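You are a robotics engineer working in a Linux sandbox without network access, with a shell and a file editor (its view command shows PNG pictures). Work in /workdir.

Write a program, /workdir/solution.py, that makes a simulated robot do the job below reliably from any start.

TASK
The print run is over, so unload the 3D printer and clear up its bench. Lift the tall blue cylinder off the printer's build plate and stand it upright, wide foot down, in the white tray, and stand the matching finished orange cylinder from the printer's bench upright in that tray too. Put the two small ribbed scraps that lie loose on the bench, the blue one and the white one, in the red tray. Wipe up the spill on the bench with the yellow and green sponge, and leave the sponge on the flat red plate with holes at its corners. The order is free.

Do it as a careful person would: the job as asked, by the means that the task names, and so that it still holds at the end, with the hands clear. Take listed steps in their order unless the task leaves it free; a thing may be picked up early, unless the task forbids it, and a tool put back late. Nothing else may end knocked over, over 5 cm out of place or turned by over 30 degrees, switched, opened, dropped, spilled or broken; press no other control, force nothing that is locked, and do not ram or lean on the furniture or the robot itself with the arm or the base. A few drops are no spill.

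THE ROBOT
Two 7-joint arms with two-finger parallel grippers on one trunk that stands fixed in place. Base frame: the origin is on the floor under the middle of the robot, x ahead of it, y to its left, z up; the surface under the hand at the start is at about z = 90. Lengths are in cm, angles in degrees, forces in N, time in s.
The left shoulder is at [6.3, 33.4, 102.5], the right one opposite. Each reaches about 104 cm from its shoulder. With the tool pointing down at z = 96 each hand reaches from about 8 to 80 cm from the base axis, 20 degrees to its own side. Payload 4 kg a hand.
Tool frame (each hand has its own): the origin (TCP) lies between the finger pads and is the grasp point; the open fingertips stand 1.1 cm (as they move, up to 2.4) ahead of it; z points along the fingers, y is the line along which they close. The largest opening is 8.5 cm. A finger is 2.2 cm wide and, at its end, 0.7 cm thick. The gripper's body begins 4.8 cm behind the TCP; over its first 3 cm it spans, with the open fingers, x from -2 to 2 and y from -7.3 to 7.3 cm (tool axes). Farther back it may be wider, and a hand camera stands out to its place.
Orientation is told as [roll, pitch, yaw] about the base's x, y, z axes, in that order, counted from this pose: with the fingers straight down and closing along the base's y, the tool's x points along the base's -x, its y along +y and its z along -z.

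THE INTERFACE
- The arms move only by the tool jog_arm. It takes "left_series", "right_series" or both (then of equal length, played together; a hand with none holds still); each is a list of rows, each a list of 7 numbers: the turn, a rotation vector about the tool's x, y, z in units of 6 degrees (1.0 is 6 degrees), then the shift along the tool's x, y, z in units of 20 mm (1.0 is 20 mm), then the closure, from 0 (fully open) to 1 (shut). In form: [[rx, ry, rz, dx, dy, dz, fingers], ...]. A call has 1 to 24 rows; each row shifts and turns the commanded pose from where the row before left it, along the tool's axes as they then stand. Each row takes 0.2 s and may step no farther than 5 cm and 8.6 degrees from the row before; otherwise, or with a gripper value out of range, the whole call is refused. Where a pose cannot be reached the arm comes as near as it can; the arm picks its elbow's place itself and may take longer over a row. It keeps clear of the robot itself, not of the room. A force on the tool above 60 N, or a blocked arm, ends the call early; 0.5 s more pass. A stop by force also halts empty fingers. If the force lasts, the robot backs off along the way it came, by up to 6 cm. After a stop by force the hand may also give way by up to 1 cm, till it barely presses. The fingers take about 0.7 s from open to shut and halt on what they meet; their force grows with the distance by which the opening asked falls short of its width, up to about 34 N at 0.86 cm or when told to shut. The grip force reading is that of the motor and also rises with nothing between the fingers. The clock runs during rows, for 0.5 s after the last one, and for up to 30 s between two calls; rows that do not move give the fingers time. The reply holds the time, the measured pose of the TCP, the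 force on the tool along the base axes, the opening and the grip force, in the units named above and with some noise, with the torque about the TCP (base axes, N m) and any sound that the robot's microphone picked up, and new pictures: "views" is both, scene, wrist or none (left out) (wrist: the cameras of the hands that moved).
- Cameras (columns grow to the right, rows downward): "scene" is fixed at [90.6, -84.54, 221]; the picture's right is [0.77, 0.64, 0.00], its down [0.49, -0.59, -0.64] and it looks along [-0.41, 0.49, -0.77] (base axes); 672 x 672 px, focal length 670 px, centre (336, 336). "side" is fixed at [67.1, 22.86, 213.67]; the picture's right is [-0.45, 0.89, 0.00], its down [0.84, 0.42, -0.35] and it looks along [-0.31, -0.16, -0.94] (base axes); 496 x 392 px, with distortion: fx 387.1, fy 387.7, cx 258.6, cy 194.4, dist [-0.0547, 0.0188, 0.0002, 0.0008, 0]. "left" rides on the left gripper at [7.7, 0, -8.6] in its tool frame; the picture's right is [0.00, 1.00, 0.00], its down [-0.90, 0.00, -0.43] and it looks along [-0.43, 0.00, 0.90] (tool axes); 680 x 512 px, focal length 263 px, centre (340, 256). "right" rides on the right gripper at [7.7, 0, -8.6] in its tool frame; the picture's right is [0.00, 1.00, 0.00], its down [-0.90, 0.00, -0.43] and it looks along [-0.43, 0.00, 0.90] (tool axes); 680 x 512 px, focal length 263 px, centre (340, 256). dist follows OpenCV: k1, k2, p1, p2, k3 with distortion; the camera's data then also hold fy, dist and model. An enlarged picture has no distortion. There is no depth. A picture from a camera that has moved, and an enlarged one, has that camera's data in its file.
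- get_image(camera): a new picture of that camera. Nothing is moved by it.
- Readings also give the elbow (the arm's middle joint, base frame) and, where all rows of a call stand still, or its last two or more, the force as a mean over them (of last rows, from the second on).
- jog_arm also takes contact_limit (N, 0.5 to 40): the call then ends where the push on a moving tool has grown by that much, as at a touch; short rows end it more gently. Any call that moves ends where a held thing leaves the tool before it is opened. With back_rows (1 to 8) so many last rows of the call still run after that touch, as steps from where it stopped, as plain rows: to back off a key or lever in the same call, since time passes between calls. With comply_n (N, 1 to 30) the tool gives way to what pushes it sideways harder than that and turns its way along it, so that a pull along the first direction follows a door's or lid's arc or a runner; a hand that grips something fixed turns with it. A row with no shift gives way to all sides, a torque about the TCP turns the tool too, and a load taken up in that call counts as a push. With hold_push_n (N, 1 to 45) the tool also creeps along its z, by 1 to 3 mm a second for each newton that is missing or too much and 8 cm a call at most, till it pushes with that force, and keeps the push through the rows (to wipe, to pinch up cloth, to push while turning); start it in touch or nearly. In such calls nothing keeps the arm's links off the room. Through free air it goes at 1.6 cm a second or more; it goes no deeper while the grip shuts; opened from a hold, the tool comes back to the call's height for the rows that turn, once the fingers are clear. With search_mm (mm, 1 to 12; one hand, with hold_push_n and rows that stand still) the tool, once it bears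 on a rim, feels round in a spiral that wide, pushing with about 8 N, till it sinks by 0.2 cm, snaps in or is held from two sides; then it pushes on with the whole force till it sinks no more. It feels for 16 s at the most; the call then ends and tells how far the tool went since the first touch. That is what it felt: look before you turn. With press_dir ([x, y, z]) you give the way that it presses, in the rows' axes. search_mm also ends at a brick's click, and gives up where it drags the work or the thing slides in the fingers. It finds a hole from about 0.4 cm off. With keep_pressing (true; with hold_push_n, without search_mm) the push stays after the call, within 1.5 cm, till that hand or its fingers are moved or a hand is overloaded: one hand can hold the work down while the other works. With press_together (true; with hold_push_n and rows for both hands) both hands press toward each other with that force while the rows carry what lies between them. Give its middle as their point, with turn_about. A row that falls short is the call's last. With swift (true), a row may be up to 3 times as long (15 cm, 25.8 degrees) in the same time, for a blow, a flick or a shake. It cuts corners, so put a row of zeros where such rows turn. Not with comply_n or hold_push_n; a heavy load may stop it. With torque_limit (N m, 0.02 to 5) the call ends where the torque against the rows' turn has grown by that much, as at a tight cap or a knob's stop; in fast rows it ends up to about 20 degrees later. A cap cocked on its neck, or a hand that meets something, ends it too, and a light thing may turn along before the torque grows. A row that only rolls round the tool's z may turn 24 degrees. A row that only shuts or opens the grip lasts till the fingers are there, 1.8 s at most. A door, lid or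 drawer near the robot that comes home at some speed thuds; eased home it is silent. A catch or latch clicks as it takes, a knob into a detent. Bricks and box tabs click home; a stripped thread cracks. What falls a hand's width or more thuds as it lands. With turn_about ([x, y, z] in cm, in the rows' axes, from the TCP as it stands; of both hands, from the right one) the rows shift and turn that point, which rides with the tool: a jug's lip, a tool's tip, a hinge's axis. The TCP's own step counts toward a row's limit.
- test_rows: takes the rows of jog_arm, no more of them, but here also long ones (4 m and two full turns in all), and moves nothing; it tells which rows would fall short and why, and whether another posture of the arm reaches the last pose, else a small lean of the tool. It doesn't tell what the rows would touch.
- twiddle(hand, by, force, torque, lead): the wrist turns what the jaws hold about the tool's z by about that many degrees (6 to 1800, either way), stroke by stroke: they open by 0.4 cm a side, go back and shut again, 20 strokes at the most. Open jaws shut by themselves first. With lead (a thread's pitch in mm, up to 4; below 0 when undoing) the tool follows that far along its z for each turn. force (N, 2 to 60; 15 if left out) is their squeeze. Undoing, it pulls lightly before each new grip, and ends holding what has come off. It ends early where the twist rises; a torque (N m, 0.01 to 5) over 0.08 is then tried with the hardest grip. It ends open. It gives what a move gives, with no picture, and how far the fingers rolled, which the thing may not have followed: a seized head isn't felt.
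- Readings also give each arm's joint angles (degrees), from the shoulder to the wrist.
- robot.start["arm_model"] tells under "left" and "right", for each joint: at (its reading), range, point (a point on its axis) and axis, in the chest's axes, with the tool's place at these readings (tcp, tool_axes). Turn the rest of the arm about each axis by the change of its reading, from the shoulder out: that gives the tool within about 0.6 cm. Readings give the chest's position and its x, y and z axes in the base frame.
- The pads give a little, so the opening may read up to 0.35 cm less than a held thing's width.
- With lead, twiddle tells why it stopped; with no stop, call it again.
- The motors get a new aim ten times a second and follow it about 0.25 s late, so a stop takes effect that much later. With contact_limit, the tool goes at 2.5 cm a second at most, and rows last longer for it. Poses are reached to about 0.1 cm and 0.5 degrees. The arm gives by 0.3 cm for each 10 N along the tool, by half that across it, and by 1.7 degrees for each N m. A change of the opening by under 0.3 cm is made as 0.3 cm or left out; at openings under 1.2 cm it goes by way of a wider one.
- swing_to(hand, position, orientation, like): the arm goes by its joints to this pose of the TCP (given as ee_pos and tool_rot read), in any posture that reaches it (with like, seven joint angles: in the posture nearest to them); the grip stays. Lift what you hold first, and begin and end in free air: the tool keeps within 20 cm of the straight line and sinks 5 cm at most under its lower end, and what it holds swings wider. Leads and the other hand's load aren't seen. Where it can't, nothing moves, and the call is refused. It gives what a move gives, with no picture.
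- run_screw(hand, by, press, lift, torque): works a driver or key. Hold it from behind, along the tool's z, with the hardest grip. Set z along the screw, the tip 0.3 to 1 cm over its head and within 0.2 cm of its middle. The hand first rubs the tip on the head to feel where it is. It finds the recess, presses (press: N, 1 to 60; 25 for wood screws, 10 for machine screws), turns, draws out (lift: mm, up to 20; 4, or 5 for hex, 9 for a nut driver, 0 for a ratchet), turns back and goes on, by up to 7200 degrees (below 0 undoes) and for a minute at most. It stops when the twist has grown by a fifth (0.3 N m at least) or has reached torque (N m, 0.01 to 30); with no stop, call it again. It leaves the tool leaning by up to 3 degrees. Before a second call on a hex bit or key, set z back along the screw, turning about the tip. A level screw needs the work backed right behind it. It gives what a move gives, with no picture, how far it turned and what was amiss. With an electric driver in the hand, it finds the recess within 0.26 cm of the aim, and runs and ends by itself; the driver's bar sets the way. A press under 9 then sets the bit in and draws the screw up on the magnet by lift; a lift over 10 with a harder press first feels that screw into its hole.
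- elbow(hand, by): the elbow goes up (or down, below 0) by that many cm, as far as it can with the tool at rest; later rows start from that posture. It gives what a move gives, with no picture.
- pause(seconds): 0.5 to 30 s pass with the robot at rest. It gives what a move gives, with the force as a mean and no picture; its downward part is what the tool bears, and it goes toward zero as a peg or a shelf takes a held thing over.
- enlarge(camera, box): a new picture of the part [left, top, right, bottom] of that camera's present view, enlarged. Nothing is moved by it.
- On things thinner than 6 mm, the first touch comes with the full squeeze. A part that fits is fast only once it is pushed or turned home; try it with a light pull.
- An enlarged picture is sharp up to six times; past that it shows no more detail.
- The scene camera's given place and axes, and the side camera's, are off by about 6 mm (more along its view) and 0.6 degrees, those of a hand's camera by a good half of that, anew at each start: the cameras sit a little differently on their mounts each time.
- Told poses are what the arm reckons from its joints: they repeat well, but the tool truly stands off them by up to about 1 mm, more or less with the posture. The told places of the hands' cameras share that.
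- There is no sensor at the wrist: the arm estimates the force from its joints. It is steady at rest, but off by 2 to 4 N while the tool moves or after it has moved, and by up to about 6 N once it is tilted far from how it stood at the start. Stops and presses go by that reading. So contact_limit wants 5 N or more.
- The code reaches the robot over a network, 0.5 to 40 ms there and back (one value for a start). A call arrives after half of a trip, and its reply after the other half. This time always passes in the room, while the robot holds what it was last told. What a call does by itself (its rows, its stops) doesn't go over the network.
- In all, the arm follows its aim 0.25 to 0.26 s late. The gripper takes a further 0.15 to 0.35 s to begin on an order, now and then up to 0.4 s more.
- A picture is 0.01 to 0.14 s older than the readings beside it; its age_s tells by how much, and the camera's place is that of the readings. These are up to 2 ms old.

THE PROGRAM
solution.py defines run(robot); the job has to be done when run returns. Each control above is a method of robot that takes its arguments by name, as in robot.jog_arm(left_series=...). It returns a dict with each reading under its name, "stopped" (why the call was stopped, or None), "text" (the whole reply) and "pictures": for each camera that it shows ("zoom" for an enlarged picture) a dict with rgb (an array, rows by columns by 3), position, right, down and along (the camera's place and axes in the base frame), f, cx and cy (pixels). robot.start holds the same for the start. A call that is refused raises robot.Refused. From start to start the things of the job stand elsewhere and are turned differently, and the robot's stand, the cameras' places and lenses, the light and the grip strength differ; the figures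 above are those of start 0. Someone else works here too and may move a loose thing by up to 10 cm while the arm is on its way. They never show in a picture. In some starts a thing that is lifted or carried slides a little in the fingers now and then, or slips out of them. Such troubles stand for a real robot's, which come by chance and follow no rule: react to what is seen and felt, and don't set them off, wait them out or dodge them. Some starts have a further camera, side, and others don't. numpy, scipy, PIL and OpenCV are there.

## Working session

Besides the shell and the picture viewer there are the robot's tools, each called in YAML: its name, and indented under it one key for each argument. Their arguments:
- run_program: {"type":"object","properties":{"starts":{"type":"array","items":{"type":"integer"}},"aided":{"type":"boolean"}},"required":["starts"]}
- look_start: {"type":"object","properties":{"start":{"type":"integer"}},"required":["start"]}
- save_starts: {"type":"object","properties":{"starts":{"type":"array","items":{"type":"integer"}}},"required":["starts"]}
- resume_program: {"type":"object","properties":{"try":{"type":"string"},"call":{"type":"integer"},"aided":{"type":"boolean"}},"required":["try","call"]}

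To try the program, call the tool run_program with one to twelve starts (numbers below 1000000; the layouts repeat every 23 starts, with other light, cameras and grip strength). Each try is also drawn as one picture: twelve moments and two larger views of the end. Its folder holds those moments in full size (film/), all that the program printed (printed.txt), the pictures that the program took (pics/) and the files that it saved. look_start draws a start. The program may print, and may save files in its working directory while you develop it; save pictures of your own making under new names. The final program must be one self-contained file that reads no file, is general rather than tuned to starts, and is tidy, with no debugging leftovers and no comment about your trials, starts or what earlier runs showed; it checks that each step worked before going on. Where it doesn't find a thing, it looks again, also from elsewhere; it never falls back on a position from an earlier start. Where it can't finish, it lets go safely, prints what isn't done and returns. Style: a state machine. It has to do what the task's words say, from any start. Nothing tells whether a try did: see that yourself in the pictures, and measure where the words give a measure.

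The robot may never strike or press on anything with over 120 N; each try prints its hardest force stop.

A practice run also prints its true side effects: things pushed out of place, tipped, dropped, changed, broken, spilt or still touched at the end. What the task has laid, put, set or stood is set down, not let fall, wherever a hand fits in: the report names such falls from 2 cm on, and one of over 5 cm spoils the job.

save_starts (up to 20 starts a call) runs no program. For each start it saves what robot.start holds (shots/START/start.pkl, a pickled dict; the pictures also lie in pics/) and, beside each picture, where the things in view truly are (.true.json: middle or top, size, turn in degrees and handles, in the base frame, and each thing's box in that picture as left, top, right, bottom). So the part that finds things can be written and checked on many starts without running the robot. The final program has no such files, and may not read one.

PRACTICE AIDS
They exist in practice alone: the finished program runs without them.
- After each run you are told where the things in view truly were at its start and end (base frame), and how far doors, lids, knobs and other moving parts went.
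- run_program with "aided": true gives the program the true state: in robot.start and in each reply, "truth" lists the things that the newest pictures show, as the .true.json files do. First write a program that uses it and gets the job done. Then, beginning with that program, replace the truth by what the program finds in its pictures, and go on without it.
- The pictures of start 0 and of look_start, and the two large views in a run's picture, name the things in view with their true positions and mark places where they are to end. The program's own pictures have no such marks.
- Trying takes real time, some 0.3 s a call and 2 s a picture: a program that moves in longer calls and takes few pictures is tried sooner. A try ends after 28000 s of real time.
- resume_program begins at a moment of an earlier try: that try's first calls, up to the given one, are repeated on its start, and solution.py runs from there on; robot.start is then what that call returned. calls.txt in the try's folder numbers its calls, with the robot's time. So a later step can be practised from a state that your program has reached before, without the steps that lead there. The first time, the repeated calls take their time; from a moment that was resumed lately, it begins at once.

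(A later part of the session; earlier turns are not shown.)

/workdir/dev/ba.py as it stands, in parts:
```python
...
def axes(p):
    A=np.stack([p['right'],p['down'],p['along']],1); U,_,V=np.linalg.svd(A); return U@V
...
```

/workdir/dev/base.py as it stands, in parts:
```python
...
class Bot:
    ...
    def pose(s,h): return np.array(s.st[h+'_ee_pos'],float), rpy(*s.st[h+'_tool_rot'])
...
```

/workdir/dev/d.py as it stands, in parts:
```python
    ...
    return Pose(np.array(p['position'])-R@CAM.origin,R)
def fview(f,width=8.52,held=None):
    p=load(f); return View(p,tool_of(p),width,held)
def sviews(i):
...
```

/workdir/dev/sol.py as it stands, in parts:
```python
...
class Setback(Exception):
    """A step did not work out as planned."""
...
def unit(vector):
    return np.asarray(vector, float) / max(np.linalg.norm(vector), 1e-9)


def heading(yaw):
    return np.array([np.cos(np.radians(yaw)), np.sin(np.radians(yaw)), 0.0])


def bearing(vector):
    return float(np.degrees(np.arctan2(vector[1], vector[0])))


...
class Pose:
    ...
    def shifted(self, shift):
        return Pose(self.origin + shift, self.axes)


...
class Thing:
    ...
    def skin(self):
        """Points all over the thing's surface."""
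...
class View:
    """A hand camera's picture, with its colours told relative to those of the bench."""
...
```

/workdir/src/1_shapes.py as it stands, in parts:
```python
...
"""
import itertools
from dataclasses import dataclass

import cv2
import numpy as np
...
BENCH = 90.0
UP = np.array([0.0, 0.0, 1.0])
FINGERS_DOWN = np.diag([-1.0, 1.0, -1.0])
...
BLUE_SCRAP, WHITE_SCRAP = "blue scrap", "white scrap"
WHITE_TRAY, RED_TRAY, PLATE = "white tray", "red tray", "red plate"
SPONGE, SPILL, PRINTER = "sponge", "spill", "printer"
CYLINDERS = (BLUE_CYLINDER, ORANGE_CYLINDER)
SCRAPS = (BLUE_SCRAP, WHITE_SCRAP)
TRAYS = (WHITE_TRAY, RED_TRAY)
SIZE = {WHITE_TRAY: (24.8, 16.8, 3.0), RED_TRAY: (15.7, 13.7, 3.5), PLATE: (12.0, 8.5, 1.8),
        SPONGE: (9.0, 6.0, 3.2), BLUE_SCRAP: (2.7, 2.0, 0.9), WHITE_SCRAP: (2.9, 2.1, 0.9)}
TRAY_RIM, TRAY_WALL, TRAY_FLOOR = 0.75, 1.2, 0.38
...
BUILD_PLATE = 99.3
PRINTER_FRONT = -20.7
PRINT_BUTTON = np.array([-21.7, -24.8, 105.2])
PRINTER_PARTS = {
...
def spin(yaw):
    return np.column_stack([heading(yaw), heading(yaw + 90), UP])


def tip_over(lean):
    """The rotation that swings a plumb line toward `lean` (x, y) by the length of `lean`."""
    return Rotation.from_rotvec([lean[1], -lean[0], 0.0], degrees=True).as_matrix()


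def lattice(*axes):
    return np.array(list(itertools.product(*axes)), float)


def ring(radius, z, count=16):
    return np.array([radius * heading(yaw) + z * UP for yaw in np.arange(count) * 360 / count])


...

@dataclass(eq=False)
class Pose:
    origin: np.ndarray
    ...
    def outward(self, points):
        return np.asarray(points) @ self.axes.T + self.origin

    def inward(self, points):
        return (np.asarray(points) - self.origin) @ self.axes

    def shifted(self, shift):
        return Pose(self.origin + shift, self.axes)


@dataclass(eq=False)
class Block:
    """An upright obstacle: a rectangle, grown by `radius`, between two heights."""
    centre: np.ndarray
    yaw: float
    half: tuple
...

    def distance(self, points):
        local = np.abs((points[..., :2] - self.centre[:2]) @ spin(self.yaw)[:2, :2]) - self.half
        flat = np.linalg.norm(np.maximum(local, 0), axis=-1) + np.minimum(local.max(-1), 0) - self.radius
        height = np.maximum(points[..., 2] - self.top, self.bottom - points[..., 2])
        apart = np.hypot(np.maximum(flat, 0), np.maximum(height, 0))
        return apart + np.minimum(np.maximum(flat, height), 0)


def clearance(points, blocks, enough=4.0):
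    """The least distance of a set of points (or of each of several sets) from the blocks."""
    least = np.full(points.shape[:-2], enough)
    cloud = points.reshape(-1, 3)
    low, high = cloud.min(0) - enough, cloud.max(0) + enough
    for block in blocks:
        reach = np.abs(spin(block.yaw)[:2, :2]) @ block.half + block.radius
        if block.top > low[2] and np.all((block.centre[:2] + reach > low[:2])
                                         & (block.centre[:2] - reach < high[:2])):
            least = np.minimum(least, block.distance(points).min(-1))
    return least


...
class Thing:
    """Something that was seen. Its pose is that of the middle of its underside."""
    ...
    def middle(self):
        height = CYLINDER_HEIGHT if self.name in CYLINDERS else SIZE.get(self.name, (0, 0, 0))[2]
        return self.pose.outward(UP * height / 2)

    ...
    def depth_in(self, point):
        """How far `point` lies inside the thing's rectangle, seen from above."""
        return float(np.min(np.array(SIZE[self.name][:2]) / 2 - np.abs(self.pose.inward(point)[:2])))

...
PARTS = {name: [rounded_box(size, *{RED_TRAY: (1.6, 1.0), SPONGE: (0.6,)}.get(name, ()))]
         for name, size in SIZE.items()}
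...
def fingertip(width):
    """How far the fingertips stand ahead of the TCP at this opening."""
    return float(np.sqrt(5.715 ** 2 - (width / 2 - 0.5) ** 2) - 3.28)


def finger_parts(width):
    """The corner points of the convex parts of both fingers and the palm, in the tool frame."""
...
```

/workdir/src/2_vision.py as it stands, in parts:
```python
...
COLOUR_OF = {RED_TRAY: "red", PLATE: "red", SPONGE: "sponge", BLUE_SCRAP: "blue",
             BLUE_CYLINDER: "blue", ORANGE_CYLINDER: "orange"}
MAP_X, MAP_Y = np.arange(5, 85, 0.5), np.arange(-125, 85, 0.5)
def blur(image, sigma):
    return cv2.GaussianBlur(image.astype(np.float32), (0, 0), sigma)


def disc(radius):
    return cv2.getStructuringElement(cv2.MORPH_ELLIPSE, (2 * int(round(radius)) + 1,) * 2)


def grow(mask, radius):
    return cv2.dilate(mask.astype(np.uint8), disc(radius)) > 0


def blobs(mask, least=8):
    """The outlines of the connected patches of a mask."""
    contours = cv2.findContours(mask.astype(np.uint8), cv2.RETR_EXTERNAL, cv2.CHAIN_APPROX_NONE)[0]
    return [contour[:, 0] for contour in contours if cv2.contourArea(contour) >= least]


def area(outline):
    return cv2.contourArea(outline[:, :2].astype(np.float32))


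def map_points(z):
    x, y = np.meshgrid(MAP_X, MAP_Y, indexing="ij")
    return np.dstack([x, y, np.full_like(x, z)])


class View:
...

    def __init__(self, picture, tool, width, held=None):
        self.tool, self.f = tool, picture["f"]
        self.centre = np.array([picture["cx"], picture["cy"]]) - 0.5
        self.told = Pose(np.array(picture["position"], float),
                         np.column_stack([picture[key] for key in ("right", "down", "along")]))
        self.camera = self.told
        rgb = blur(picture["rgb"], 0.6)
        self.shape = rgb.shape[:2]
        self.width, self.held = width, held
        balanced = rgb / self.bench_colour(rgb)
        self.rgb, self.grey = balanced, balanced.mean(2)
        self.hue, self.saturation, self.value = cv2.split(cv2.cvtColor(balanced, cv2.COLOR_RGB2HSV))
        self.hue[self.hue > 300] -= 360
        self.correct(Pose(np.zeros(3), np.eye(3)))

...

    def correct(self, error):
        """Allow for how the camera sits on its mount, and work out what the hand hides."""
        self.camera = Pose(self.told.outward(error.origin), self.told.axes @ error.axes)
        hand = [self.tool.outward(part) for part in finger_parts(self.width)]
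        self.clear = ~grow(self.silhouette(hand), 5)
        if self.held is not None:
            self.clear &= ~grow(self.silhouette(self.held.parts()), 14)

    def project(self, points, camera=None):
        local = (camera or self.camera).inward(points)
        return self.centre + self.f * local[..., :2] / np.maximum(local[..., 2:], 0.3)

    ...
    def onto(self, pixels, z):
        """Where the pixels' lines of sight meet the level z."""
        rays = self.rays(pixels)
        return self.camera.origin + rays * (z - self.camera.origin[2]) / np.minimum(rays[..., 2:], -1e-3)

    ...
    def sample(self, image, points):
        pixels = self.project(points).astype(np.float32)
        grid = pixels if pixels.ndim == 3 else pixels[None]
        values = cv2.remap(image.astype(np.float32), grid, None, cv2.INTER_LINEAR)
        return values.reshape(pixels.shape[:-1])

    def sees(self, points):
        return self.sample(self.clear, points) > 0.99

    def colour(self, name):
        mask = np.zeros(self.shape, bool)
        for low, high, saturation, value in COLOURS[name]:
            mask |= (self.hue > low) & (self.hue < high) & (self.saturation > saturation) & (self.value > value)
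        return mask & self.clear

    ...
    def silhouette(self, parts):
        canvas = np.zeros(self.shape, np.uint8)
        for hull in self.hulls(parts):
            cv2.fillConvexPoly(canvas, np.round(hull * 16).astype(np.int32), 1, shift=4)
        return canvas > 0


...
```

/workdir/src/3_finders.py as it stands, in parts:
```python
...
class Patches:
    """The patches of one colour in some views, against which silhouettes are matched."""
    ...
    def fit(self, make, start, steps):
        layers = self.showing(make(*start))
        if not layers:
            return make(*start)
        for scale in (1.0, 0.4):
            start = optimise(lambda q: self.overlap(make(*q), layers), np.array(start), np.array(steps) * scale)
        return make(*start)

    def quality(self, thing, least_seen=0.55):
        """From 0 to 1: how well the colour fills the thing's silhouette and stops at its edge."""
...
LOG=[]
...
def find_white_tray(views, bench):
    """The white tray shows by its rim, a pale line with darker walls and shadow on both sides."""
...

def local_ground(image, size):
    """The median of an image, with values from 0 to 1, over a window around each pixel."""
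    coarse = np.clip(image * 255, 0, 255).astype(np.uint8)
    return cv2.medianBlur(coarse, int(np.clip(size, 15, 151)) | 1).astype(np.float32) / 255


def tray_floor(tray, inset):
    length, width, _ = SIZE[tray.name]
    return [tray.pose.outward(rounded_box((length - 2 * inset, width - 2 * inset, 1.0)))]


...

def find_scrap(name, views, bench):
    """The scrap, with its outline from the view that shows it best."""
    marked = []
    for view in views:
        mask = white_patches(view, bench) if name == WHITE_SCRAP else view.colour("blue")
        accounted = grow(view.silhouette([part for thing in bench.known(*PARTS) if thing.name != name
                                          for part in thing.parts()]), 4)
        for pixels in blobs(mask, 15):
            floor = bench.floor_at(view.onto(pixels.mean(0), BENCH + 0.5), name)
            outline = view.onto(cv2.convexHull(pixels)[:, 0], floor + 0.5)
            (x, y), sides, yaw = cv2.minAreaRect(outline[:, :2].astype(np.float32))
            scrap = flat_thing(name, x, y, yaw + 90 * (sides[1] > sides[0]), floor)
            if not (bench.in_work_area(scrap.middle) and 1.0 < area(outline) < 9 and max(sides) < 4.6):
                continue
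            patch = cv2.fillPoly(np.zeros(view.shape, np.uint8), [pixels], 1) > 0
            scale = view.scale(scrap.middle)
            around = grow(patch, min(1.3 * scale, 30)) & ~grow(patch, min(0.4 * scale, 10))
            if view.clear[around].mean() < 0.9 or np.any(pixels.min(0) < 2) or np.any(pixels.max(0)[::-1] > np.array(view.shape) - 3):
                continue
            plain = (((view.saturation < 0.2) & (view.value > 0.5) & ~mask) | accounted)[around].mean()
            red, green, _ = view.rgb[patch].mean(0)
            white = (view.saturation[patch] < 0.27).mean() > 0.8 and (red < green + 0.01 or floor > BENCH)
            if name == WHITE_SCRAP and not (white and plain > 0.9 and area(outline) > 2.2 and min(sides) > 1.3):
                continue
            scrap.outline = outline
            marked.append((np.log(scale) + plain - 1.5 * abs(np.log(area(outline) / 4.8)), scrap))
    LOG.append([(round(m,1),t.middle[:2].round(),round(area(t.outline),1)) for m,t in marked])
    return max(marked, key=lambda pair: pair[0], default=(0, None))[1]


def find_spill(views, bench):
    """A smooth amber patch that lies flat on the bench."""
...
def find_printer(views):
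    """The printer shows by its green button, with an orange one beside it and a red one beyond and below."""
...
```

```bash
cd /workdir; python3 - <<'E'
s=open('src/1_shapes.py').read()
s=s.replace("import itertools\n","import heapq\nimport itertools\n").replace("from dataclasses import dataclass\n","from dataclasses import dataclass\nfrom functools import lru_cache\n")
s=s.replace("[-21.7, -24.8, 105.2]","[-21.4, -24.8, 105.2]")
s=s.replace('''def lattice(''','''def attitude(yaw, lean=(0.0, 0.0)):
    """Tool axes: fingers down, turned by `yaw`, then swung toward `lean`."""
    return tip_over(lean) @ spin(yaw) @ FINGERS_DOWN


def turn_between(axes, other):
    """The rotation vector, in degrees and in the first axes, that leads to the other ones."""
    return Rotation.from_matrix(axes.T @ other).as_rotvec(degrees=True)


def lattice(''')
s=s.replace('''        return Pose(self.origin + shift, self.axes)
''','''        return Pose(self.origin + shift, self.axes)

    def __matmul__(self, other):
        return Pose(self.outward(other.origin), self.axes @ other.axes)

    def inverse(self):
        return Pose(self.inward(np.zeros(3)), self.axes.T)
''')
s=s.replace('''    def distance(self, points):
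        local = np.abs((points[..., :2] - self.centre[:2]) @ spin(self.yaw)[:2, :2]) - self.half
''','''    def __post_init__(self):
        self.axes = spin(self.yaw)[:2, :2]
        reach = np.abs(self.axes) @ self.half + self.radius
        self.bounds = (*(self.centre[:2] - reach), self.bottom, *(self.centre[:2] + reach), self.top)

    def distance(self, points):
        local = np.abs((points[..., :2] - self.centre[:2]) @ self.axes) - self.half
''')
a=s.index("def clearance"); b=s.index("@dataclass(eq=False)\nclass Thing")
s=s[:a]+'''def clearance(points, blocks, enough=4.0):
    """The least distance of a set of points (or of each of several sets) from the blocks."""
    least = np.full(points.shape[:-2], float(enough))
    cloud = points.reshape(-1, 3)
    low, high = cloud.min(0) - enough, cloud.max(0) + enough
    for block in blocks:
        if all(block.bounds[i] < high[i] and block.bounds[i + 3] > low[i] for i in range(3)):
            least = np.minimum(least, block.distance(points).min(-1))
    return least


'''+s[b:]
s=s.rstrip()+'''


@lru_cache(maxsize=None)
def hand_cloud(width):
    """Points all over the hand, its camera and the wrist, in the tool frame."""
    tip, gap = fingertip(width), width / 2
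    knuckle = 6.3 + gap / 4.25
    depths, inner, outer, half = zip((-9, 0, knuckle, 2), (-7, 0, knuckle, 2), (tip - 4.3, gap, gap + 2.6, 1.7),
                                     (tip - 3.2, gap, gap + 1.6, 1.1), (tip - 0.6, gap, gap + 1.4, 1),
                                     (tip, gap, gap + 0.7, 1))
    finger = np.vstack([lattice(np.array([-1, 0, 1]) * np.interp(z, depths, half),
                                (np.interp(z, depths, inner), np.interp(z, depths, outer)), [z])
                        for z in (tip, *np.linspace(tip - 0.6, -9, 12))])
    body = [ring(3.9, z, 12) for z in np.arange(-7.5, -24, -2.5)] + [ring(5.0, z, 12) for z in (-26, -30, -35)]
    camera = [(x, y, z) for x, z in ((9.9, -10.6), (8.8, -8.4), (6.6, -9.4), (7.7, -11.7)) for y in (-1.3, 1.3)]
    fittings = [lattice([-5], (-1.5, 1.5), (-8.3, -12)), lattice((3, 5.5, 8), (-4.6, -2, 0, 2, 4.6), (-14.3, -16.5))]
    return np.vstack([finger, finger * (1, -1, 1), *body, camera, *fittings])


'''
open('src/1_shapes.py','w').write(s)

s=open('src/2_vision.py').read()
s=s.replace('''    def __init__(self, picture, tool, width, held=None):
        self.tool, self.f = tool, picture["f"]
''','''    def __init__(self, picture, tool, width, mount=None):
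        self.tool, self.width, self.f = tool, width, picture["f"]
''')
s=s.replace("        self.camera = self.told\n","").replace("        self.width, self.held = width, held\n","")
s=s.replace("self.correct(Pose(np.zeros(3), np.eye(3)))","self.correct(mount or Pose(np.zeros(3), np.eye(3)))")
a=s.index("    def correct(self"); b=s.index("    def project(")
s=s[:a]+'''    def correct(self, mount):
        """Allow for how the camera sits on its mount, and work out what the hand hides."""
        self.camera = self.told @ mount
        self.clear = ~grow(self.silhouette([self.tool.outward(part) for part in finger_parts(self.width)]), 5)

    def hide(self, thing):
        self.clear = self.clear & ~grow(self.silhouette(thing.parts()), 14)

'''+s[b:]
open('src/2_vision.py','w').write(s)

s=open('src/3_finders.py').read()
a=s.index("def tray_floor"); b=s.index("def find_scrap")
s=s[:a]+'''def tray_floor(view, tray, inset):
    """The pixels that show the tray's floor, short of a strip along the walls."""
    length, width, height = SIZE[tray.name]
    corners = lattice((-1, 1), (-1, 1), [0]) * (length / 2 - inset, width / 2 - inset, 0)
    mouth = lattice((-1, 1), (-1, 1), [1]) * (length / 2 - TRAY_RIM, width / 2 - TRAY_RIM, height)
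    return view.silhouette([tray.pose.outward(corners + 0.8 * UP)]) & view.silhouette([tray.pose.outward(mouth)])


def white_patches(view, bench):
    """White plastic is a little bluer than the bench; in the white tray its ribs give it away."""
    scale = float(view.scale(view.onto(view.centre - (0, 80), BENCH)))
    pale = (view.saturation < 0.27) & (view.value > 0.3) & view.clear
    blueness = 0.5 + (view.rgb[..., 2] - view.rgb[..., 0]) / (view.grey + 0.05)
    ground = local_ground(np.where(pale & (np.abs(blueness - 0.5) < 0.15), blueness, 0.5), 9 * scale)
    mask = (blur(blueness, max(0.8, 0.08 * scale)) > ground + 0.03) & ~grow(view.saturation > 0.4, 0.35 * scale)
    for tray in bench.known(WHITE_TRAY):
        rough = np.abs(view.grey / 2 - local_ground(view.grey / 2, 5 * scale)) > 0.06
        mask = np.where(view.silhouette(tray.parts()), rough & tray_floor(view, tray, 2.2), mask)
    for tray in bench.known(RED_TRAY):
        mask |= tray_floor(view, tray, TRAY_WALL) & ~grow(view.colour("blue"), 0.3 * scale)
    mask = cv2.morphologyEx((mask & pale).astype(np.uint8), cv2.MORPH_CLOSE, disc(0.2 * scale))
    return cv2.morphologyEx(mask, cv2.MORPH_OPEN, disc(0.2 * scale)) > 0


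'''+s[b:]
s=s.replace('''            if view.clear[around].mean() < 0.9 or np.any(pixels.min(0) < 2) or np.any(pixels.max(0)[::-1] > np.array(view.shape) - 3):
                continue
            plain = (((view.saturation < 0.2) & (view.value > 0.5) & ~mask) | accounted)[around].mean()
            red, green, _ = view.rgb[patch].mean(0)
            white = (view.saturation[patch] < 0.27).mean() > 0.8 and (red < green + 0.01 or floor > BENCH)
            if name == WHITE_SCRAP and not (white and plain > 0.9 and area(outline) > 2.2 and min(sides) > 1.3):
                continue
''','''            if not view.sees(grown_outline(outline, 0.3)).all():
                continue
            plain = (((view.saturation < 0.2) & (view.value > 0.5) & ~mask) | accounted)[around & view.clear].mean()
            red, green, _ = view.rgb[patch].mean(0)
            white = (view.saturation[patch] < 0.27).mean() > 0.8 and (red < green + 0.01 or floor > BENCH)
            ribbed = view.grey[patch].std() > 0.04 * view.grey[patch].mean()
            whole = area(outline) > 2.2 and min(sides) > 1.3 and patch.sum() > 0.75 * area(cv2.convexHull(pixels)[:, 0])
            if name == WHITE_SCRAP and not (white and ribbed and whole and plain > 0.9):
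                continue
''')
s=s.replace('''def local_ground(''','''def grown_outline(outline, by):
    spokes = outline - outline.mean(0)
    return outline + by * spokes / np.maximum(np.linalg.norm(spokes, axis=1, keepdims=True), 1e-6)


def local_ground(''')
s+='''def find_in_hand(view, thing):
    """Where a held thing is now: it can only slide between the pads and swivel about their axis."""
    in_tool = view.tool.inverse() @ thing.pose

    def make(x, z, turn):
        slip = Pose(np.array([x, 0, z]), Rotation.from_euler("y", 10 * turn, degrees=True).as_matrix())
        return Thing(thing.name, view.tool @ slip @ in_tool)
    patches = Patches([view], COLOUR_OF[thing.name])
    fitted = patches.fit(make, (0, 0, 0), (0.5, 0.5, 0.4))
    LOG.append((patches.quality(thing, 0.1),patches.quality(fitted, 0.1)))
    return fitted if patches.quality(fitted, least_seen=0.1) > 0.55 else None


def find_litter(view, tray):
    """Blocks around whatever already lies in the red tray."""
    size = 6 * view.scale(tray.middle)
    rough = np.max([np.abs(blur(channel, 1) / 2 - local_ground(channel / 2, size)) for channel in cv2.split(view.rgb)], 0)
    mask = (rough > 0.035) & tray_floor(view, tray, 1.9) & view.clear
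    mask = cv2.morphologyEx(mask.astype(np.uint8), cv2.MORPH_CLOSE, disc(0.04 * size))
    outlines = [view.onto(pixels, BENCH + 1) for pixels in blobs(cv2.morphologyEx(mask, cv2.MORPH_OPEN, disc(0.04 * size)))]
    return [block_around(outline, BENCH + 1.5) for outline in outlines if 0.8 < area(outline) < 25]


def block_around(points, top):
    (x, y), sides, yaw = cv2.minAreaRect(points[:, :2].astype(np.float32))
    return Block(np.array([x, y]), yaw, np.array(sides) / 2, BENCH, top, 0.2)


def spill_remains(view, spill):
    """The points of the spill's place that are still stained, and the share of the place that was seen."""
    outline = grown_outline(spill.outline, 2.0)
    points = points_within(outline, 0.4)
    warmth = blur((view.rgb[..., 0] - view.rgb[..., 2]) / (view.grey + 0.05), 1.5)
    around = grown_outline(spill.outline, 3.0)
    usual = np.median(view.sample(warmth, np.vstack([around, points])))
    amber = (view.hue > 18) & (view.hue < 45) & (view.saturation < 0.7) & (view.value > 0.5)
    stained = cv2.morphologyEx((amber & (warmth > min(usual, 0.05) + 0.07)).astype(np.uint8), cv2.MORPH_OPEN, disc(2))
    seen = view.sees(points)
    LOG.append(np.percentile(view.sample(warmth, points)[seen]-usual,[50,90,99,100]) if seen.any() else None)
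    return points[seen & (view.sample(stained, points) > 0.5)], view.sees(points_within(spill.outline, 0.4)).mean()


def points_within(outline, step):
    polygon = cv2.convexHull(outline[:, :2].astype(np.float32))
    low, high = outline.min(0), outline.max(0)
    grid = lattice(np.arange(low[0], high[0] + step, step), np.arange(low[1], high[1] + step, step), [BENCH])
    return grid[[cv2.pointPolygonTest(polygon, (x, y), False) >= 0 for x, y, _ in grid]]


class Bench:
    """What is known about the bench and the things on it."""

    def __init__(self):
        self.things = {}
        self.bare = np.zeros((len(MAP_X), len(MAP_Y)), bool)
        self.strange = np.zeros_like(self.bare)
        self.clutter, self.litter = [], []

    def known(self, *names):
        return [self.things[name] for name in names if name in self.things]

    def in_work_area(self, points):
        front = self.things[PRINTER].pose.origin[0] + PRINTER_FRONT if PRINTER in self.things else 55
        return (points[..., 0] > MAP_X[0]) & (points[..., 0] < front + 2)

    def floor_at(self, point, name):
        """The height at which the named thing would rest at that place."""
        for printer in self.known(PRINTER):
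            if name in CYLINDERS and np.abs(point - printer.pose.origin)[:2].max() < 10:
                return BUILD_PLATE
        for under in self.known(*TRAYS, PLATE) if name not in (*TRAYS, PLATE) else ():
            if under.depth_in(point) > 0:
                return BENCH + (SIZE[PLATE][2] if under.name == PLATE else TRAY_FLOOR)
        return BENCH

    def find(self, name, views):
        if name == PRINTER:
            return find_printer(views)
        if name == WHITE_TRAY:
            return find_white_tray(views, self)
        if name == SPILL:
            return find_spill(views, self)
        return (find_cylinder if name in CYLINDERS else find_scrap if name in SCRAPS else find_box)(name, views, self)

    def locate(self, name, views):
        """Look for a thing in the views and note where it is."""
        thing = self.find(name, views)
        if thing is not None:
            self.things[name] = thing
        return thing

    def note_moves(self, view, but):
        """Take in bulky things that this view shows to be somewhere else than they were."""
        for old in self.known(RED_TRAY, SPONGE, PLATE, WHITE_TRAY, *CYLINDERS):
            if old.name not in but and view.sees(old.middle[None])[0] and view.scale(old.middle) > 5:
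                new = self.find(old.name, [view])
                if new is not None and 1.5 < np.linalg.norm(new.middle - old.middle) < 16:
                    self.things[old.name] = new

    def note_ground(self, view):
        """Map where the bench is bare, and put blocks around things that are no part of the job."""
        grid = map_points(BENCH)
        parts = [part for thing in self.known(*PARTS) for part in thing.parts()]
        accounted = grow(view.silhouette(parts + [spill.outline for spill in self.known(SPILL)]), 7)
        plain = (view.saturation < 0.2) & (view.value > 0.5)
        steep = np.linalg.norm(grid - view.camera.origin, axis=-1) < 1.8 * (view.camera.origin[2] - BENCH)
        seen = view.sees(grid) & steep & (view.sample(accounted, grid) < 0.5)
        self.bare |= seen & (view.sample(plain, grid) > 0.5)
        self.strange |= seen & (view.sample(plain, grid) <= 0.5)
        left = self.strange & ~self.bare & self.in_work_area(grid + (4, 0, 0))
        for printer in self.known(PRINTER):
            left &= clearance(grid[..., None, :], printer.blocks()) > 2.5
        left = cv2.morphologyEx(left.astype(np.uint8), cv2.MORPH_OPEN, disc(1))
        outlines = [grid[pixels[:, 1], pixels[:, 0]] for pixels in blobs(left, 6)]
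        on_bench = grow(self.bare, 2)
        self.clutter = [block_around(outline, BENCH + 6.5) for outline, pixels in zip(outlines, blobs(left, 6))
                        if area(outline) < 150 and on_bench[pixels[:, 1], pixels[:, 0]].mean() > 0.3]

    def blocks(self, but=None):
        """Everything that is in the way, apart from the named thing."""
        blocks = [block for thing in self.things.values() if thing.name != but for block in thing.blocks()]
        own = [thing.pose.origin for thing in self.known(but)]
        return blocks + [block for block in self.clutter + self.litter
                         if all(block.distance(point + 0.5 * UP) > 0 for point in own)]

    def bare_spots(self, radius):
        """Places on the bench with nothing on them within that radius."""
        free = cv2.erode(cv2.morphologyEx(self.bare.astype(np.uint8), cv2.MORPH_CLOSE, disc(1)), disc(2 * radius))
        spots = map_points(BENCH)[::6, ::6][free[::6, ::6] > 0]
        spots = spots[self.in_work_area(spots + (radius + 2, 0, 0))]
        covers = [block_around(thing.parts()[0], BENCH + 1) for thing in self.known(*TRAYS)]
        covers += [block_around(spill.outline, BENCH + 1) for spill in self.known(SPILL)]
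        return spots[clearance(spots[:, None], self.blocks() + covers, radius + 1) > radius]


'''
open('src/3_finders.py','w').write(s)
s=open('dev/d.py').read()
s=s.replace("def fview(f,width=8.52,held=None):","def fview(f,width=8.52,mount=None):").replace("width,held)","width,mount)")
open('dev/d.py','w').write(s)
E
sed -i '/^for r,l in/,$d' dev/t1.py; python3 dev/t1.py
```

```text
0 |orange cylinder --|white scrap  13.0 78.2  49 w2.6@47,26:4.4
6 |orange cylinder -- w1.8@60,-36:2.9
8 |orange cylinder --
10 |red tray  -0.6 -1.3   0|sponge  -0.5 -1.9   0|red plate  -0.6 -1.5   1|blue scrap  -0.4 -1.4   5 w2.5@28,-16:3.3 spill [23.31  6.11 90.  ]
12  w2.2@34,14:7.7
14 |orange cylinder -- w2.4@44,32:6.3
17 |orange cylinder --
18 |white scrap --
19 |orange cylinder --|blue scrap --|white scrap  17.0 11.2  39 w1.8@54,-85:2.6
22 |red plate --|white scrap --
23 |orange cylinder -- spill [22.49  9.3  90.  ]
26 |white scrap   1.4 -0.3  64 w1.8@59,-43:2.7
28  w2.2@39,18:3.0
29 |orange cylinder --
31 |orange cylinder --|white scrap  -1.4 -0.2  -9
36  w1.9@59,-42:2.9
37 |orange cylinder --
39  w2.1@41,20:2.9
40 |orange cylinder --
41 |white scrap  -1.6  0.2  77 spill [22.77 15.25 90.  ]
42 |red tray  -1.7 -0.6  -2|orange cylinder --|blue scrap --|white scrap --
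red tray 43 [-0.16  0.04  0.09] [0.32 0.31 0.63]
sponge 43 [-0.18 -0.    0.09] [0.26 0.4  0.71]
red plate 42 [-0.08  0.07 -0.09] [0.27 0.34 0.96]
white tray 43 [-0.06  0.04  0.16] [0.22 0.17 0.45]
blue scrap 41 [-0.21 -0.04  2.37] [ 0.25  0.38 16.51]
white scrap 40 [-0.14  0.05  1.54] [ 3.35 12.29 27.39]
orange cylinder 31 [-0.13 -0.09  0.  ] [0.4  0.28 0.  ]
25.442606210708618
```

```bash
cd /workdir; cat > src/4_arm.py <<'E'
# ---------------------------------------------------------------------------- the arms

UPPER_ARM, FOREARM, WRIST_TO_TCP = 42.08, 31.43, 30.95
BENCH_TOP = Block(np.array([60.0, 0.0]), 0, (50, 200), 0, BENCH)
MAST = Block(np.zeros(2), 0, (0, 0), 0, 200, 6)


@dataclass(eq=False)
class Plan:
    """A pose for the tool, the straight way in to it, and the opening of the fingers there."""
    pose: Pose
    way_in: np.ndarray
    opening: float
    cost: float

    @property
    def hover(self):
        return self.pose.shifted(-self.way_in)


class Arm:
    """One arm: its readings, its moves and its camera."""

    def __init__(self, robot, hand):
        self.robot, self.hand, self.side = robot, hand, SIDE[hand]
        self.shoulder = np.add(robot.start["chest position"], robot.start["arm_model"][hand]["point"][1])
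        self.closure = 0.0
        self.held = None
        self.way_out = []
        self.mount = None
        self.read(robot.start)

    def read(self, reply):
        turn = Rotation.from_euler("xyz", reply[self.hand + "_tool_rot"], degrees=True)
        self.tool = Pose(np.array(reply[self.hand + "_ee_pos"], float), turn.as_matrix() @ FINGERS_DOWN)
        self.width = reply[self.hand + "_width"]
        self.last_joint = reply[self.hand + "_joint angles"][6]
        self.elbow = np.array(reply[self.hand + "_elbow"], float)

    def look(self):
        picture = self.robot.get_image(camera=self.hand)["pictures"][self.hand]
        return View(picture, self.tool, self.width, self.mount)

    def load(self):
        """The held thing where it is now."""
        return Thing(self.held.name, self.tool @ self.held.pose)

    def take_load(self, thing):
        self.held = Thing(thing.name, self.tool.inverse() @ thing.pose)

    def cloud(self, opening=None):
        hand = hand_cloud(round(self.width if opening is None else opening, 1))
        return hand if self.held is None else np.vstack([hand, self.held.skin()])

    def blocks(self):
        """The arm as an obstacle for the other one."""
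        joints = [self.shoulder - 15 * UP, self.elbow, self.wrist(self.tool), self.tool.outward((0, 0, -5))]
        beads = np.vstack([np.linspace(a, b, 5) for a, b in zip(joints, joints[1:])])
        return [Block(bead, 0, (0, 0), bead[2] - 9, bead[2] + 9, 9) for bead in beads]

    # -- postures

    @staticmethod
    def wrist(pose):
        return pose.outward((0, 0, -WRIST_TO_TCP))

    def slack(self, pose):
        """By how many degrees the joints keep off their limits in this pose, with the elbow up."""
        reach = self.wrist(pose) - self.shoulder
        span = np.linalg.norm(reach)
        stretch = 6 * min(span - 27, UPPER_ARM + FOREARM - 1.5 - span)
        if stretch < -6:
            return stretch
        normal = unit(np.cross(UP, reach))
        along = (UPPER_ARM ** 2 - FOREARM ** 2 + span ** 2) / (2 * span)
        elbow = (along * reach + np.sqrt(UPPER_ARM ** 2 - along ** 2) * np.cross(reach, normal)) / span
        forearm = unit(reach - elbow)
        hinge = unit(np.cross(forearm, pose.axes[:, 2]))
        bend, roll, twist = np.degrees(np.arccos(np.clip(
            [forearm @ pose.axes[:, 2], hinge @ normal, -hinge @ pose.axes[:, 1]], -1, 1)))
        return min(stretch, 2 * (115 - bend), bend - 15, 168 - roll, 168 - twist)

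    def stance(self, pose):
        """A pose as [x, y, z, twist, lean x, lean y]. The twist counts from where the last joint runs out."""
        pointing = pose.axes[:, 2]
        lean = np.degrees(np.arccos(np.clip(-pointing[2], -1, 1))) * unit(pointing[:2])
        yaw = bearing(-(tip_over(lean).T @ pose.axes)[:, 0])
        return np.array([*pose.origin, (yaw - bearing(self.wrist(pose) - self.shoulder)) % 360, *lean])

    def present_stance(self):
        stance = self.stance(self.tool)
        stance[3] += 360 * round((180 - self.side * self.last_joint - stance[3]) / 360)
        return stance

    def pose_of(self, stance):
        wrist = self.wrist(Pose(stance[:3], attitude(0, stance[4:])))
        return Pose(stance[:3], attitude(stance[3] + bearing(wrist - self.shoulder), stance[4:]))

    # -- planning

    def ranked(self, plans, blocks, least, plenty):
        """The plans that the arm can follow with `least` room or more, the best first."""
        heap = []
        for number, plan in enumerate(sorted(plans, key=lambda plan: plan.cost)):
            while heap and heap[0][0] <= plan.cost:
                yield heapq.heappop(heap)[2]
            slack = min(self.slack(plan.pose), self.slack(plan.hover))
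            room = self.room(plan, blocks, least, plenty) if slack > 0 else -1
            if room >= least:
                cost = plan.cost + 4 * (plenty - room) / plenty + max(0, 25 - slack) / 25
                heapq.heappush(heap, (cost, number, plan))
        while heap:
            yield heapq.heappop(heap)[2]

    def room(self, plan, blocks, least, plenty):
        cloud = self.cloud(plan.opening)
        points = plan.pose.outward(cloud)
        if points[cloud[:, 2] < -6, 2].min() < BENCH + 0.8:
            return -1
        room = clearance(points, blocks, plenty)
        if room < least:
            return room
        shares = np.linspace(0, 1, 2 + int(np.linalg.norm(plan.way_in) / 1.5))[1:]
        return min(room, clearance(points - shares[:, None, None] * plan.way_in, blocks, plenty).min())

    def detours(self, start, end):
        """Lists of stances to pass on the way, the plainest first."""
        yield []
        top = max(start[2], end[2])
        for rise, back in sorted(itertools.product((0, 3, 6, 10, 15, 21), (0, 7, -7, 14)), key=lambda p: p[0] + abs(p[1]) / 2):
            yield [np.array([stance[0] - back, stance[1], top + rise, *stance[3:]]) for stance in (start, end)]
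        dice = np.random.default_rng(0)
        for _ in range(120):
            vias = [start + share * (end - start) + dice.normal(size=6) * (8, 8, 4, 25, 15, 15) for share in (0.25, 0.75)]
            yield [via + 5 * np.r_[UP, 0, 0, 0] for via in vias]

    def sweep(self, stances):
        step = (2.5, 5.0) if self.held else (3.5, 6.5)
        poses = [self.tool]
        for start, end in zip(stances, stances[1:]):
            fine = [self.pose_of(stance) for stance in np.linspace(start, end, 9)]
            turn = max(np.linalg.norm(turn_between(a.axes, b.axes)) for a, b in zip(fine, fine[1:]))
            count = int(max(np.linalg.norm(end[:3] - start[:3]) / step[0], 8 * turn / step[1])) + 1
            poses += [self.pose_of(stance) for stance in np.linspace(start, end, count + 1)[1:]]
        return poses

    def route(self, goal, blocks, margin=2.5):
        """Poses that lead to the goal clear of everything, or None."""
        start, end, cloud = self.present_stance(), self.stance(goal), self.cloud()
        blocks = blocks + [BENCH_TOP]
        first, last = (clearance(pose.outward(cloud), blocks, margin) for pose in (self.tool, goal))
        least_slack = min(0, self.slack(self.tool) - 2)
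        refusals = 0
        for vias in self.detours(start, end):
            poses = self.sweep([start, *vias, end])
            if any(self.slack(pose) < least_slack for pose in poses):
                continue
            way = np.r_[0, np.cumsum([np.linalg.norm(b.origin - a.origin) for a, b in zip(poses, poses[1:])])]
            wanted = np.minimum(margin, np.minimum(first + 0.15 * way, last + 0.15 * (way[-1] - way))) - 0.15
            points = np.array([pose.outward(cloud) for pose in poses])
            between = (points[1:] + points[:-1]) / 2
            if np.any(clearance(points, blocks, margin) < wanted) \
                    or np.any(clearance(between, blocks, margin) < np.minimum(wanted[1:], wanted[:-1]) - 0.1):
                continue
            if self.reaches(poses[1:]):
                return poses[1:]
            refusals += 1
            if refusals == 3:
                break
        return None

    def reaches(self, poses):
        picked = poses[::-1][::len(poses) // 24 + 1][::-1]
        try:
            reply = self.robot.test_rows(**{self.hand + "_series": self.rows(picked)})
        except self.robot.Refused:
            return True
        return "fall short" not in reply["text"]

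    # -- moving

    def rows(self, poses):
        return [[*map(float, turn_between(a.axes, b.axes) / 6), *map(float, a.inward(b.origin) / 2), self.closure]
                for a, b in zip([self.tool, *poses], poses)]

    def jog(self, rows, **options):
        """Play the rows; gives the reason if they were stopped."""
        try:
            reply = self.robot.jog_arm(**{self.hand + "_series": rows}, **options)
        except self.robot.Refused as refusal:
            raise Setback(f"the move was refused: {refusal}") from refusal
        self.read(reply)
        return reply["stopped"]

    def follow(self, poses, **options):
        for first in range(0, len(poses), 24):
            part = poses[first:first + 24]
            stopped = self.jog(self.rows(part), **options)
            if stopped:
                return stopped
            if np.linalg.norm(self.tool.origin - part[-1].origin) > 1.0 \
                    or np.linalg.norm(turn_between(self.tool.axes, part[-1].axes)) > 3:
                return "the arm fell short"
        return None

    def line(self, goal, step):
        shift, turn = goal.origin - self.tool.origin, turn_between(self.tool.axes, goal.axes)
        count = int(max(np.linalg.norm(shift) / step, np.linalg.norm(turn) / 5)) + 1
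        return [Pose(self.tool.origin + share * shift,
                     self.tool.axes @ Rotation.from_rotvec(share * turn, degrees=True).as_matrix())
                for share in np.arange(1, count + 1) / count]

    def move(self, poses, **options):
        stopped = self.follow(poses, **options)
        if stopped:
            raise Setback(stopped)

    def slide(self, goal, step=1.5, **options):
        self.move(self.line(goal, step), **options)

    def feel(self, goal, step, force):
        """Move gently toward the goal till something is touched; gives the way that is left."""
        stopped = self.follow(self.line(goal, step), contact_limit=force)
        if stopped and "contact" not in stopped.lower() and "touch" not in stopped.lower():
            raise Setback(stopped)
        return float(np.linalg.norm(goal.origin - self.tool.origin))

    def fingers(self, opening):
        closure = float(np.clip(1 - opening / FULLY_OPEN, 0, 1))
        if abs(closure - self.closure) > 0.01:
            self.closure = closure
            self.jog([[0.0] * 6 + [closure]] * 2)

    def back_out(self):
        """Leave a tight place by the way that was noted on going in."""
        while self.way_out:
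            self.slide(self.way_out[0])
            self.way_out.pop(0)


E
cat > src/5_plans.py <<'E'
# ---------------------------------------------------------------------------- ways to look, grasp, wipe and set down

CAMERA_IN_TOOL = np.array([7.7, 0.0, -8.6])
SPONGE_SQUEEZED = 4.9


def viewpoints(arm, points, distance, blocks, pitches=(0, 18, -15, 35)):
    """Poses from which the camera shows the points above the fingers, with little in between."""
    target, now = points.mean(0), arm.present_stance()
    sight = unit((-0.02 if arm.held else -0.14, 0, 1))
    for yaw, pitch, roll in itertools.product(range(0, 360, 20), pitches, (0, 20, -20)):
        axes = attitude(yaw, pitch * heading(yaw) + roll * heading(yaw + 90))
        camera = target - distance * axes @ sight
        pose = Pose(camera - axes @ CAMERA_IN_TOOL, axes)
        lines = points[:, None] + np.linspace(0.04, 1, 30)[:, None] ** 1.5 * (camera - points)[:, None]
        hidden = np.mean(clearance(lines, blocks, 1) < 0.25)
        effort = abs(arm.stance(pose)[3] - now[3]) / 200 + np.linalg.norm(pose.origin - now[:3]) / 100
        yield Plan(pose, np.zeros(3), arm.width, 8 * hidden + (abs(pitch - pitches[0]) + abs(roll)) / 25 + effort)


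def scrap_grasps(scrap):
    """Pinch the scrap low with the fingertips, leaning away from whatever stands near."""
    floor = scrap.pose.origin[2]
    for yaw, pitch in itertools.product(range(0, 360, 10), (0, 10, -10, 20, -20, 30, -30, 38, -38)):
        closing, axes = heading(yaw + 90), attitude(yaw, pitch * heading(yaw))
        across = (scrap.outline - scrap.pose.origin) @ closing
        width = max(float(np.ptp(across)), 2.0)
        pad = lattice(np.linspace(-1, 1, 9), [0], fingertip(2.0) - np.linspace(0, 1, 5)) @ axes.T
        bite = pad[pad[:, 2] < pad[:, 2].min() + 0.7].mean(0)
        origin = scrap.pose.origin + closing * (across.min() + across.max()) / 2 - bite
        origin[2] = floor + 0.17 - pad[:, 2].min()
        askew = abs((yaw - scrap.yaw + 90) % 180 - 90)
        cost = abs(pitch) / 40 + min(askew, 110 - askew) / 70
        for spare, offset in itertools.product((1.0, 0.7, 0.45), (0, 0.4, -0.4)):
            for way_in in (7 * axes[:, 2], -7 * UP) if pitch else (-7 * UP,):
                yield Plan(Pose(origin + offset * heading(yaw), axes), way_in, width + 2 * spare,
                           cost + 2.5 * (1 - spare) + 1.5 * abs(offset))


def sponge_grasps(sponge):
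    for half_turn, offset, opening in itertools.product((0, 180), (0, 1, -1, 2, -2), (FULLY_OPEN, 7.6, 7.0)):
        pose = Pose(sponge.pose.outward((offset, 0, 3.0)), attitude(sponge.yaw + half_turn))
        yield Plan(pose, -9 * UP, opening, 0.6 * abs(offset) + 0.5 * (FULLY_OPEN - opening))


def standing_cylinder_grasps(cylinder):
    """Take the stem from above."""
    for yaw, pitch, opening in itertools.product(range(0, 360, 15), (0, 12, -12), (7.5, 6.0, 5.0)):
        axes = attitude(yaw, pitch * heading(yaw))
        pose = Pose(cylinder.pose.outward((CYLINDER_HEIGHT - 3.0) * UP), axes)
        yield Plan(pose, -9.5 * UP, opening, abs(pitch) / 10 + 0.5 * (7.5 - opening))


def printer_grasps(cylinder, printer):
    """Reach in level under the gantry, camera below, and take the stem from the side."""
    depth = cylinder.pose.origin[0] - (printer.pose.origin[0] + PRINTER_FRONT) + 5.5
    for yaw, slant in itertools.product(range(-24, 25, 4), (0, 0.5, 1)):
        axes = attitude(yaw, 86 * heading(yaw))
        pose = Pose(cylinder.pose.origin + 10.5 * UP - 0.3 * heading(yaw), axes)
        way_in = heading(slant * yaw)
        yield Plan(pose, way_in * depth / way_in[0], 7.0, abs(yaw) / 20 + 0.3 * (1 - slant))


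def fallen_cylinder_grasps(cylinder):
    """Take the stem with the fingers leaning toward the foot, so that less of a turn stands it up."""
    stem = bearing(cylinder.pose.axes[:, 2])
    for half_turn, pitch, height, opening in itertools.product((0, 180), (45, 30, 15, 0), (10.5, 9.0), (6.5, 5.2)):
        axes = attitude(stem + half_turn, -pitch * heading(stem))
        origin = cylinder.pose.outward(height * UP) - 0.8 * axes[:, 2]
        lowest = (hand_cloud(3.0) @ axes.T)[:, 2].min()
        origin[2] = max(origin[2], BENCH + TRAY_FLOOR + 0.1 - lowest)
        yield Plan(Pose(origin, axes), -8 * UP, opening, (45 - pitch) / 30 + 0.3 * (10.5 - height) + 0.4 * (6.5 - opening))


def scrap_set_downs(arm, held, tray):
    """Any attitude will do, as long as the scrap is let go just over the floor."""
    cloud = np.vstack([held.skin(), hand_cloud(2.0)])
    spots = lattice(np.arange(-3.6, 3.7, 1.2), np.arange(-2.4, 2.5, 1.2), [TRAY_FLOOR + 0.2])
    for yaw, pitch in itertools.product(range(0, 360, 20), (0, 15, -15, 30, -30)):
        axes = attitude(yaw, pitch * heading(yaw))
        lowest = axes @ held.middle * (1, 1, 0) + (cloud @ axes.T)[:, 2].min() * UP
        tilt = np.degrees(np.arccos(min(1, (axes @ held.pose.axes)[2, 2])))
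        for spot in spots:
            yield Plan(Pose(tray.pose.outward(spot) - lowest, axes), -6.5 * UP, min(arm.width, 3.2) + 1.2,
                       tilt / 40 + abs(pitch) / 60 + 0.15 * np.linalg.norm(spot[:2]))


def upright_set_downs(held, places, rise, opening):
    """Tool poses that stand the held thing at one of the places, each given as (origin, yaw, cost)."""
    back = held.pose.inverse()
    for origin, yaw, cost in places:
        yield Plan(Pose(origin, spin(yaw)) @ back, -rise * UP, opening, cost)


def tray_places(tray, other):
    """Places for a cylinder, toward an end of the white tray and well away from the other cylinder."""
    for x, y in itertools.product((5.5, -5.5, 4.0, -4.0, 6.3, -6.3, 2, -2), (0, 1.5, -1.5)):
        origin = tray.pose.outward((x, y, TRAY_FLOOR))
        if all(np.linalg.norm((origin - thing.pose.origin)[:2]) > 7.5 for thing in other):
            for yaw in range(0, 360, 10):
                yield origin, yaw, 0.3 * abs(abs(x) - 5.5) + 0.2 * abs(y)


def wiping_lanes(arm, stain, blocks):
    """Straight strokes across the sponge's width that sweep over all of the stain: [(from, to), ...]."""
    length, width, _ = SIZE[SPONGE]
    back, cloud = arm.held.pose.inverse(), arm.cloud()
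    cloud = cloud[cloud[:, 2] > -9.5]
    middle, now = stain.mean(0), arm.present_stance()[3]
    best = (np.inf, [])
    for yaw in range(0, 360, 15):
        frame = Pose(middle, spin(yaw))
        local = frame.inward(stain)
        steps = np.arange(local[:, 1].min() - 2, local[:, 1].max() + 2.1, 0.5)
        lanes = []
        for offset in np.arange(local[:, 0].min() + 1, local[:, 0].max() + 0.5, 1.0) if np.ptp(local[:, 0]) > 2 else (0, 1.5, -1.5):
            poses = [Pose(frame.outward((offset, step, 0)), frame.axes) @ back for step in steps]
            if min(arm.slack(poses[0]), arm.slack(poses[-1])) < 4:
                continue
            free = clearance(np.array([pose.outward(cloud) for pose in poses]), blocks, 1) > 0.7
            runs, count = ndimage.label(free)
            if count:
                run = np.flatnonzero(runs == np.bincount(runs)[1:].argmax() + 1)
                rubbed = (np.abs(local[:, 1:2] - steps[run]) < width / 2).sum(1) * 0.5
                rubbed *= np.clip(length / 2 - np.abs(local[:, 0] - offset), 0, 1)
                lanes.append((rubbed, (poses[run[0]], poses[run[-1]])))
        wanting, chosen = np.full(len(stain), 4.0), []
        while lanes and len(chosen) < 4:
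            rubbed, ends = max(lanes, key=lambda lane: np.minimum(lane[0], wanting).sum())
            if np.minimum(rubbed, wanting).sum() < 1:
                break
            wanting, chosen = np.maximum(wanting - rubbed, 0), chosen + [ends]
        if chosen:
            cost = 20 * np.mean(wanting ** 2) + 0.2 * len(chosen) + abs(arm.stance(chosen[0][0])[3] - now) / 300
            best = min(best, (cost, chosen), key=lambda pair: pair[0])
    return best[1]


E
```

```text
(no output)
```

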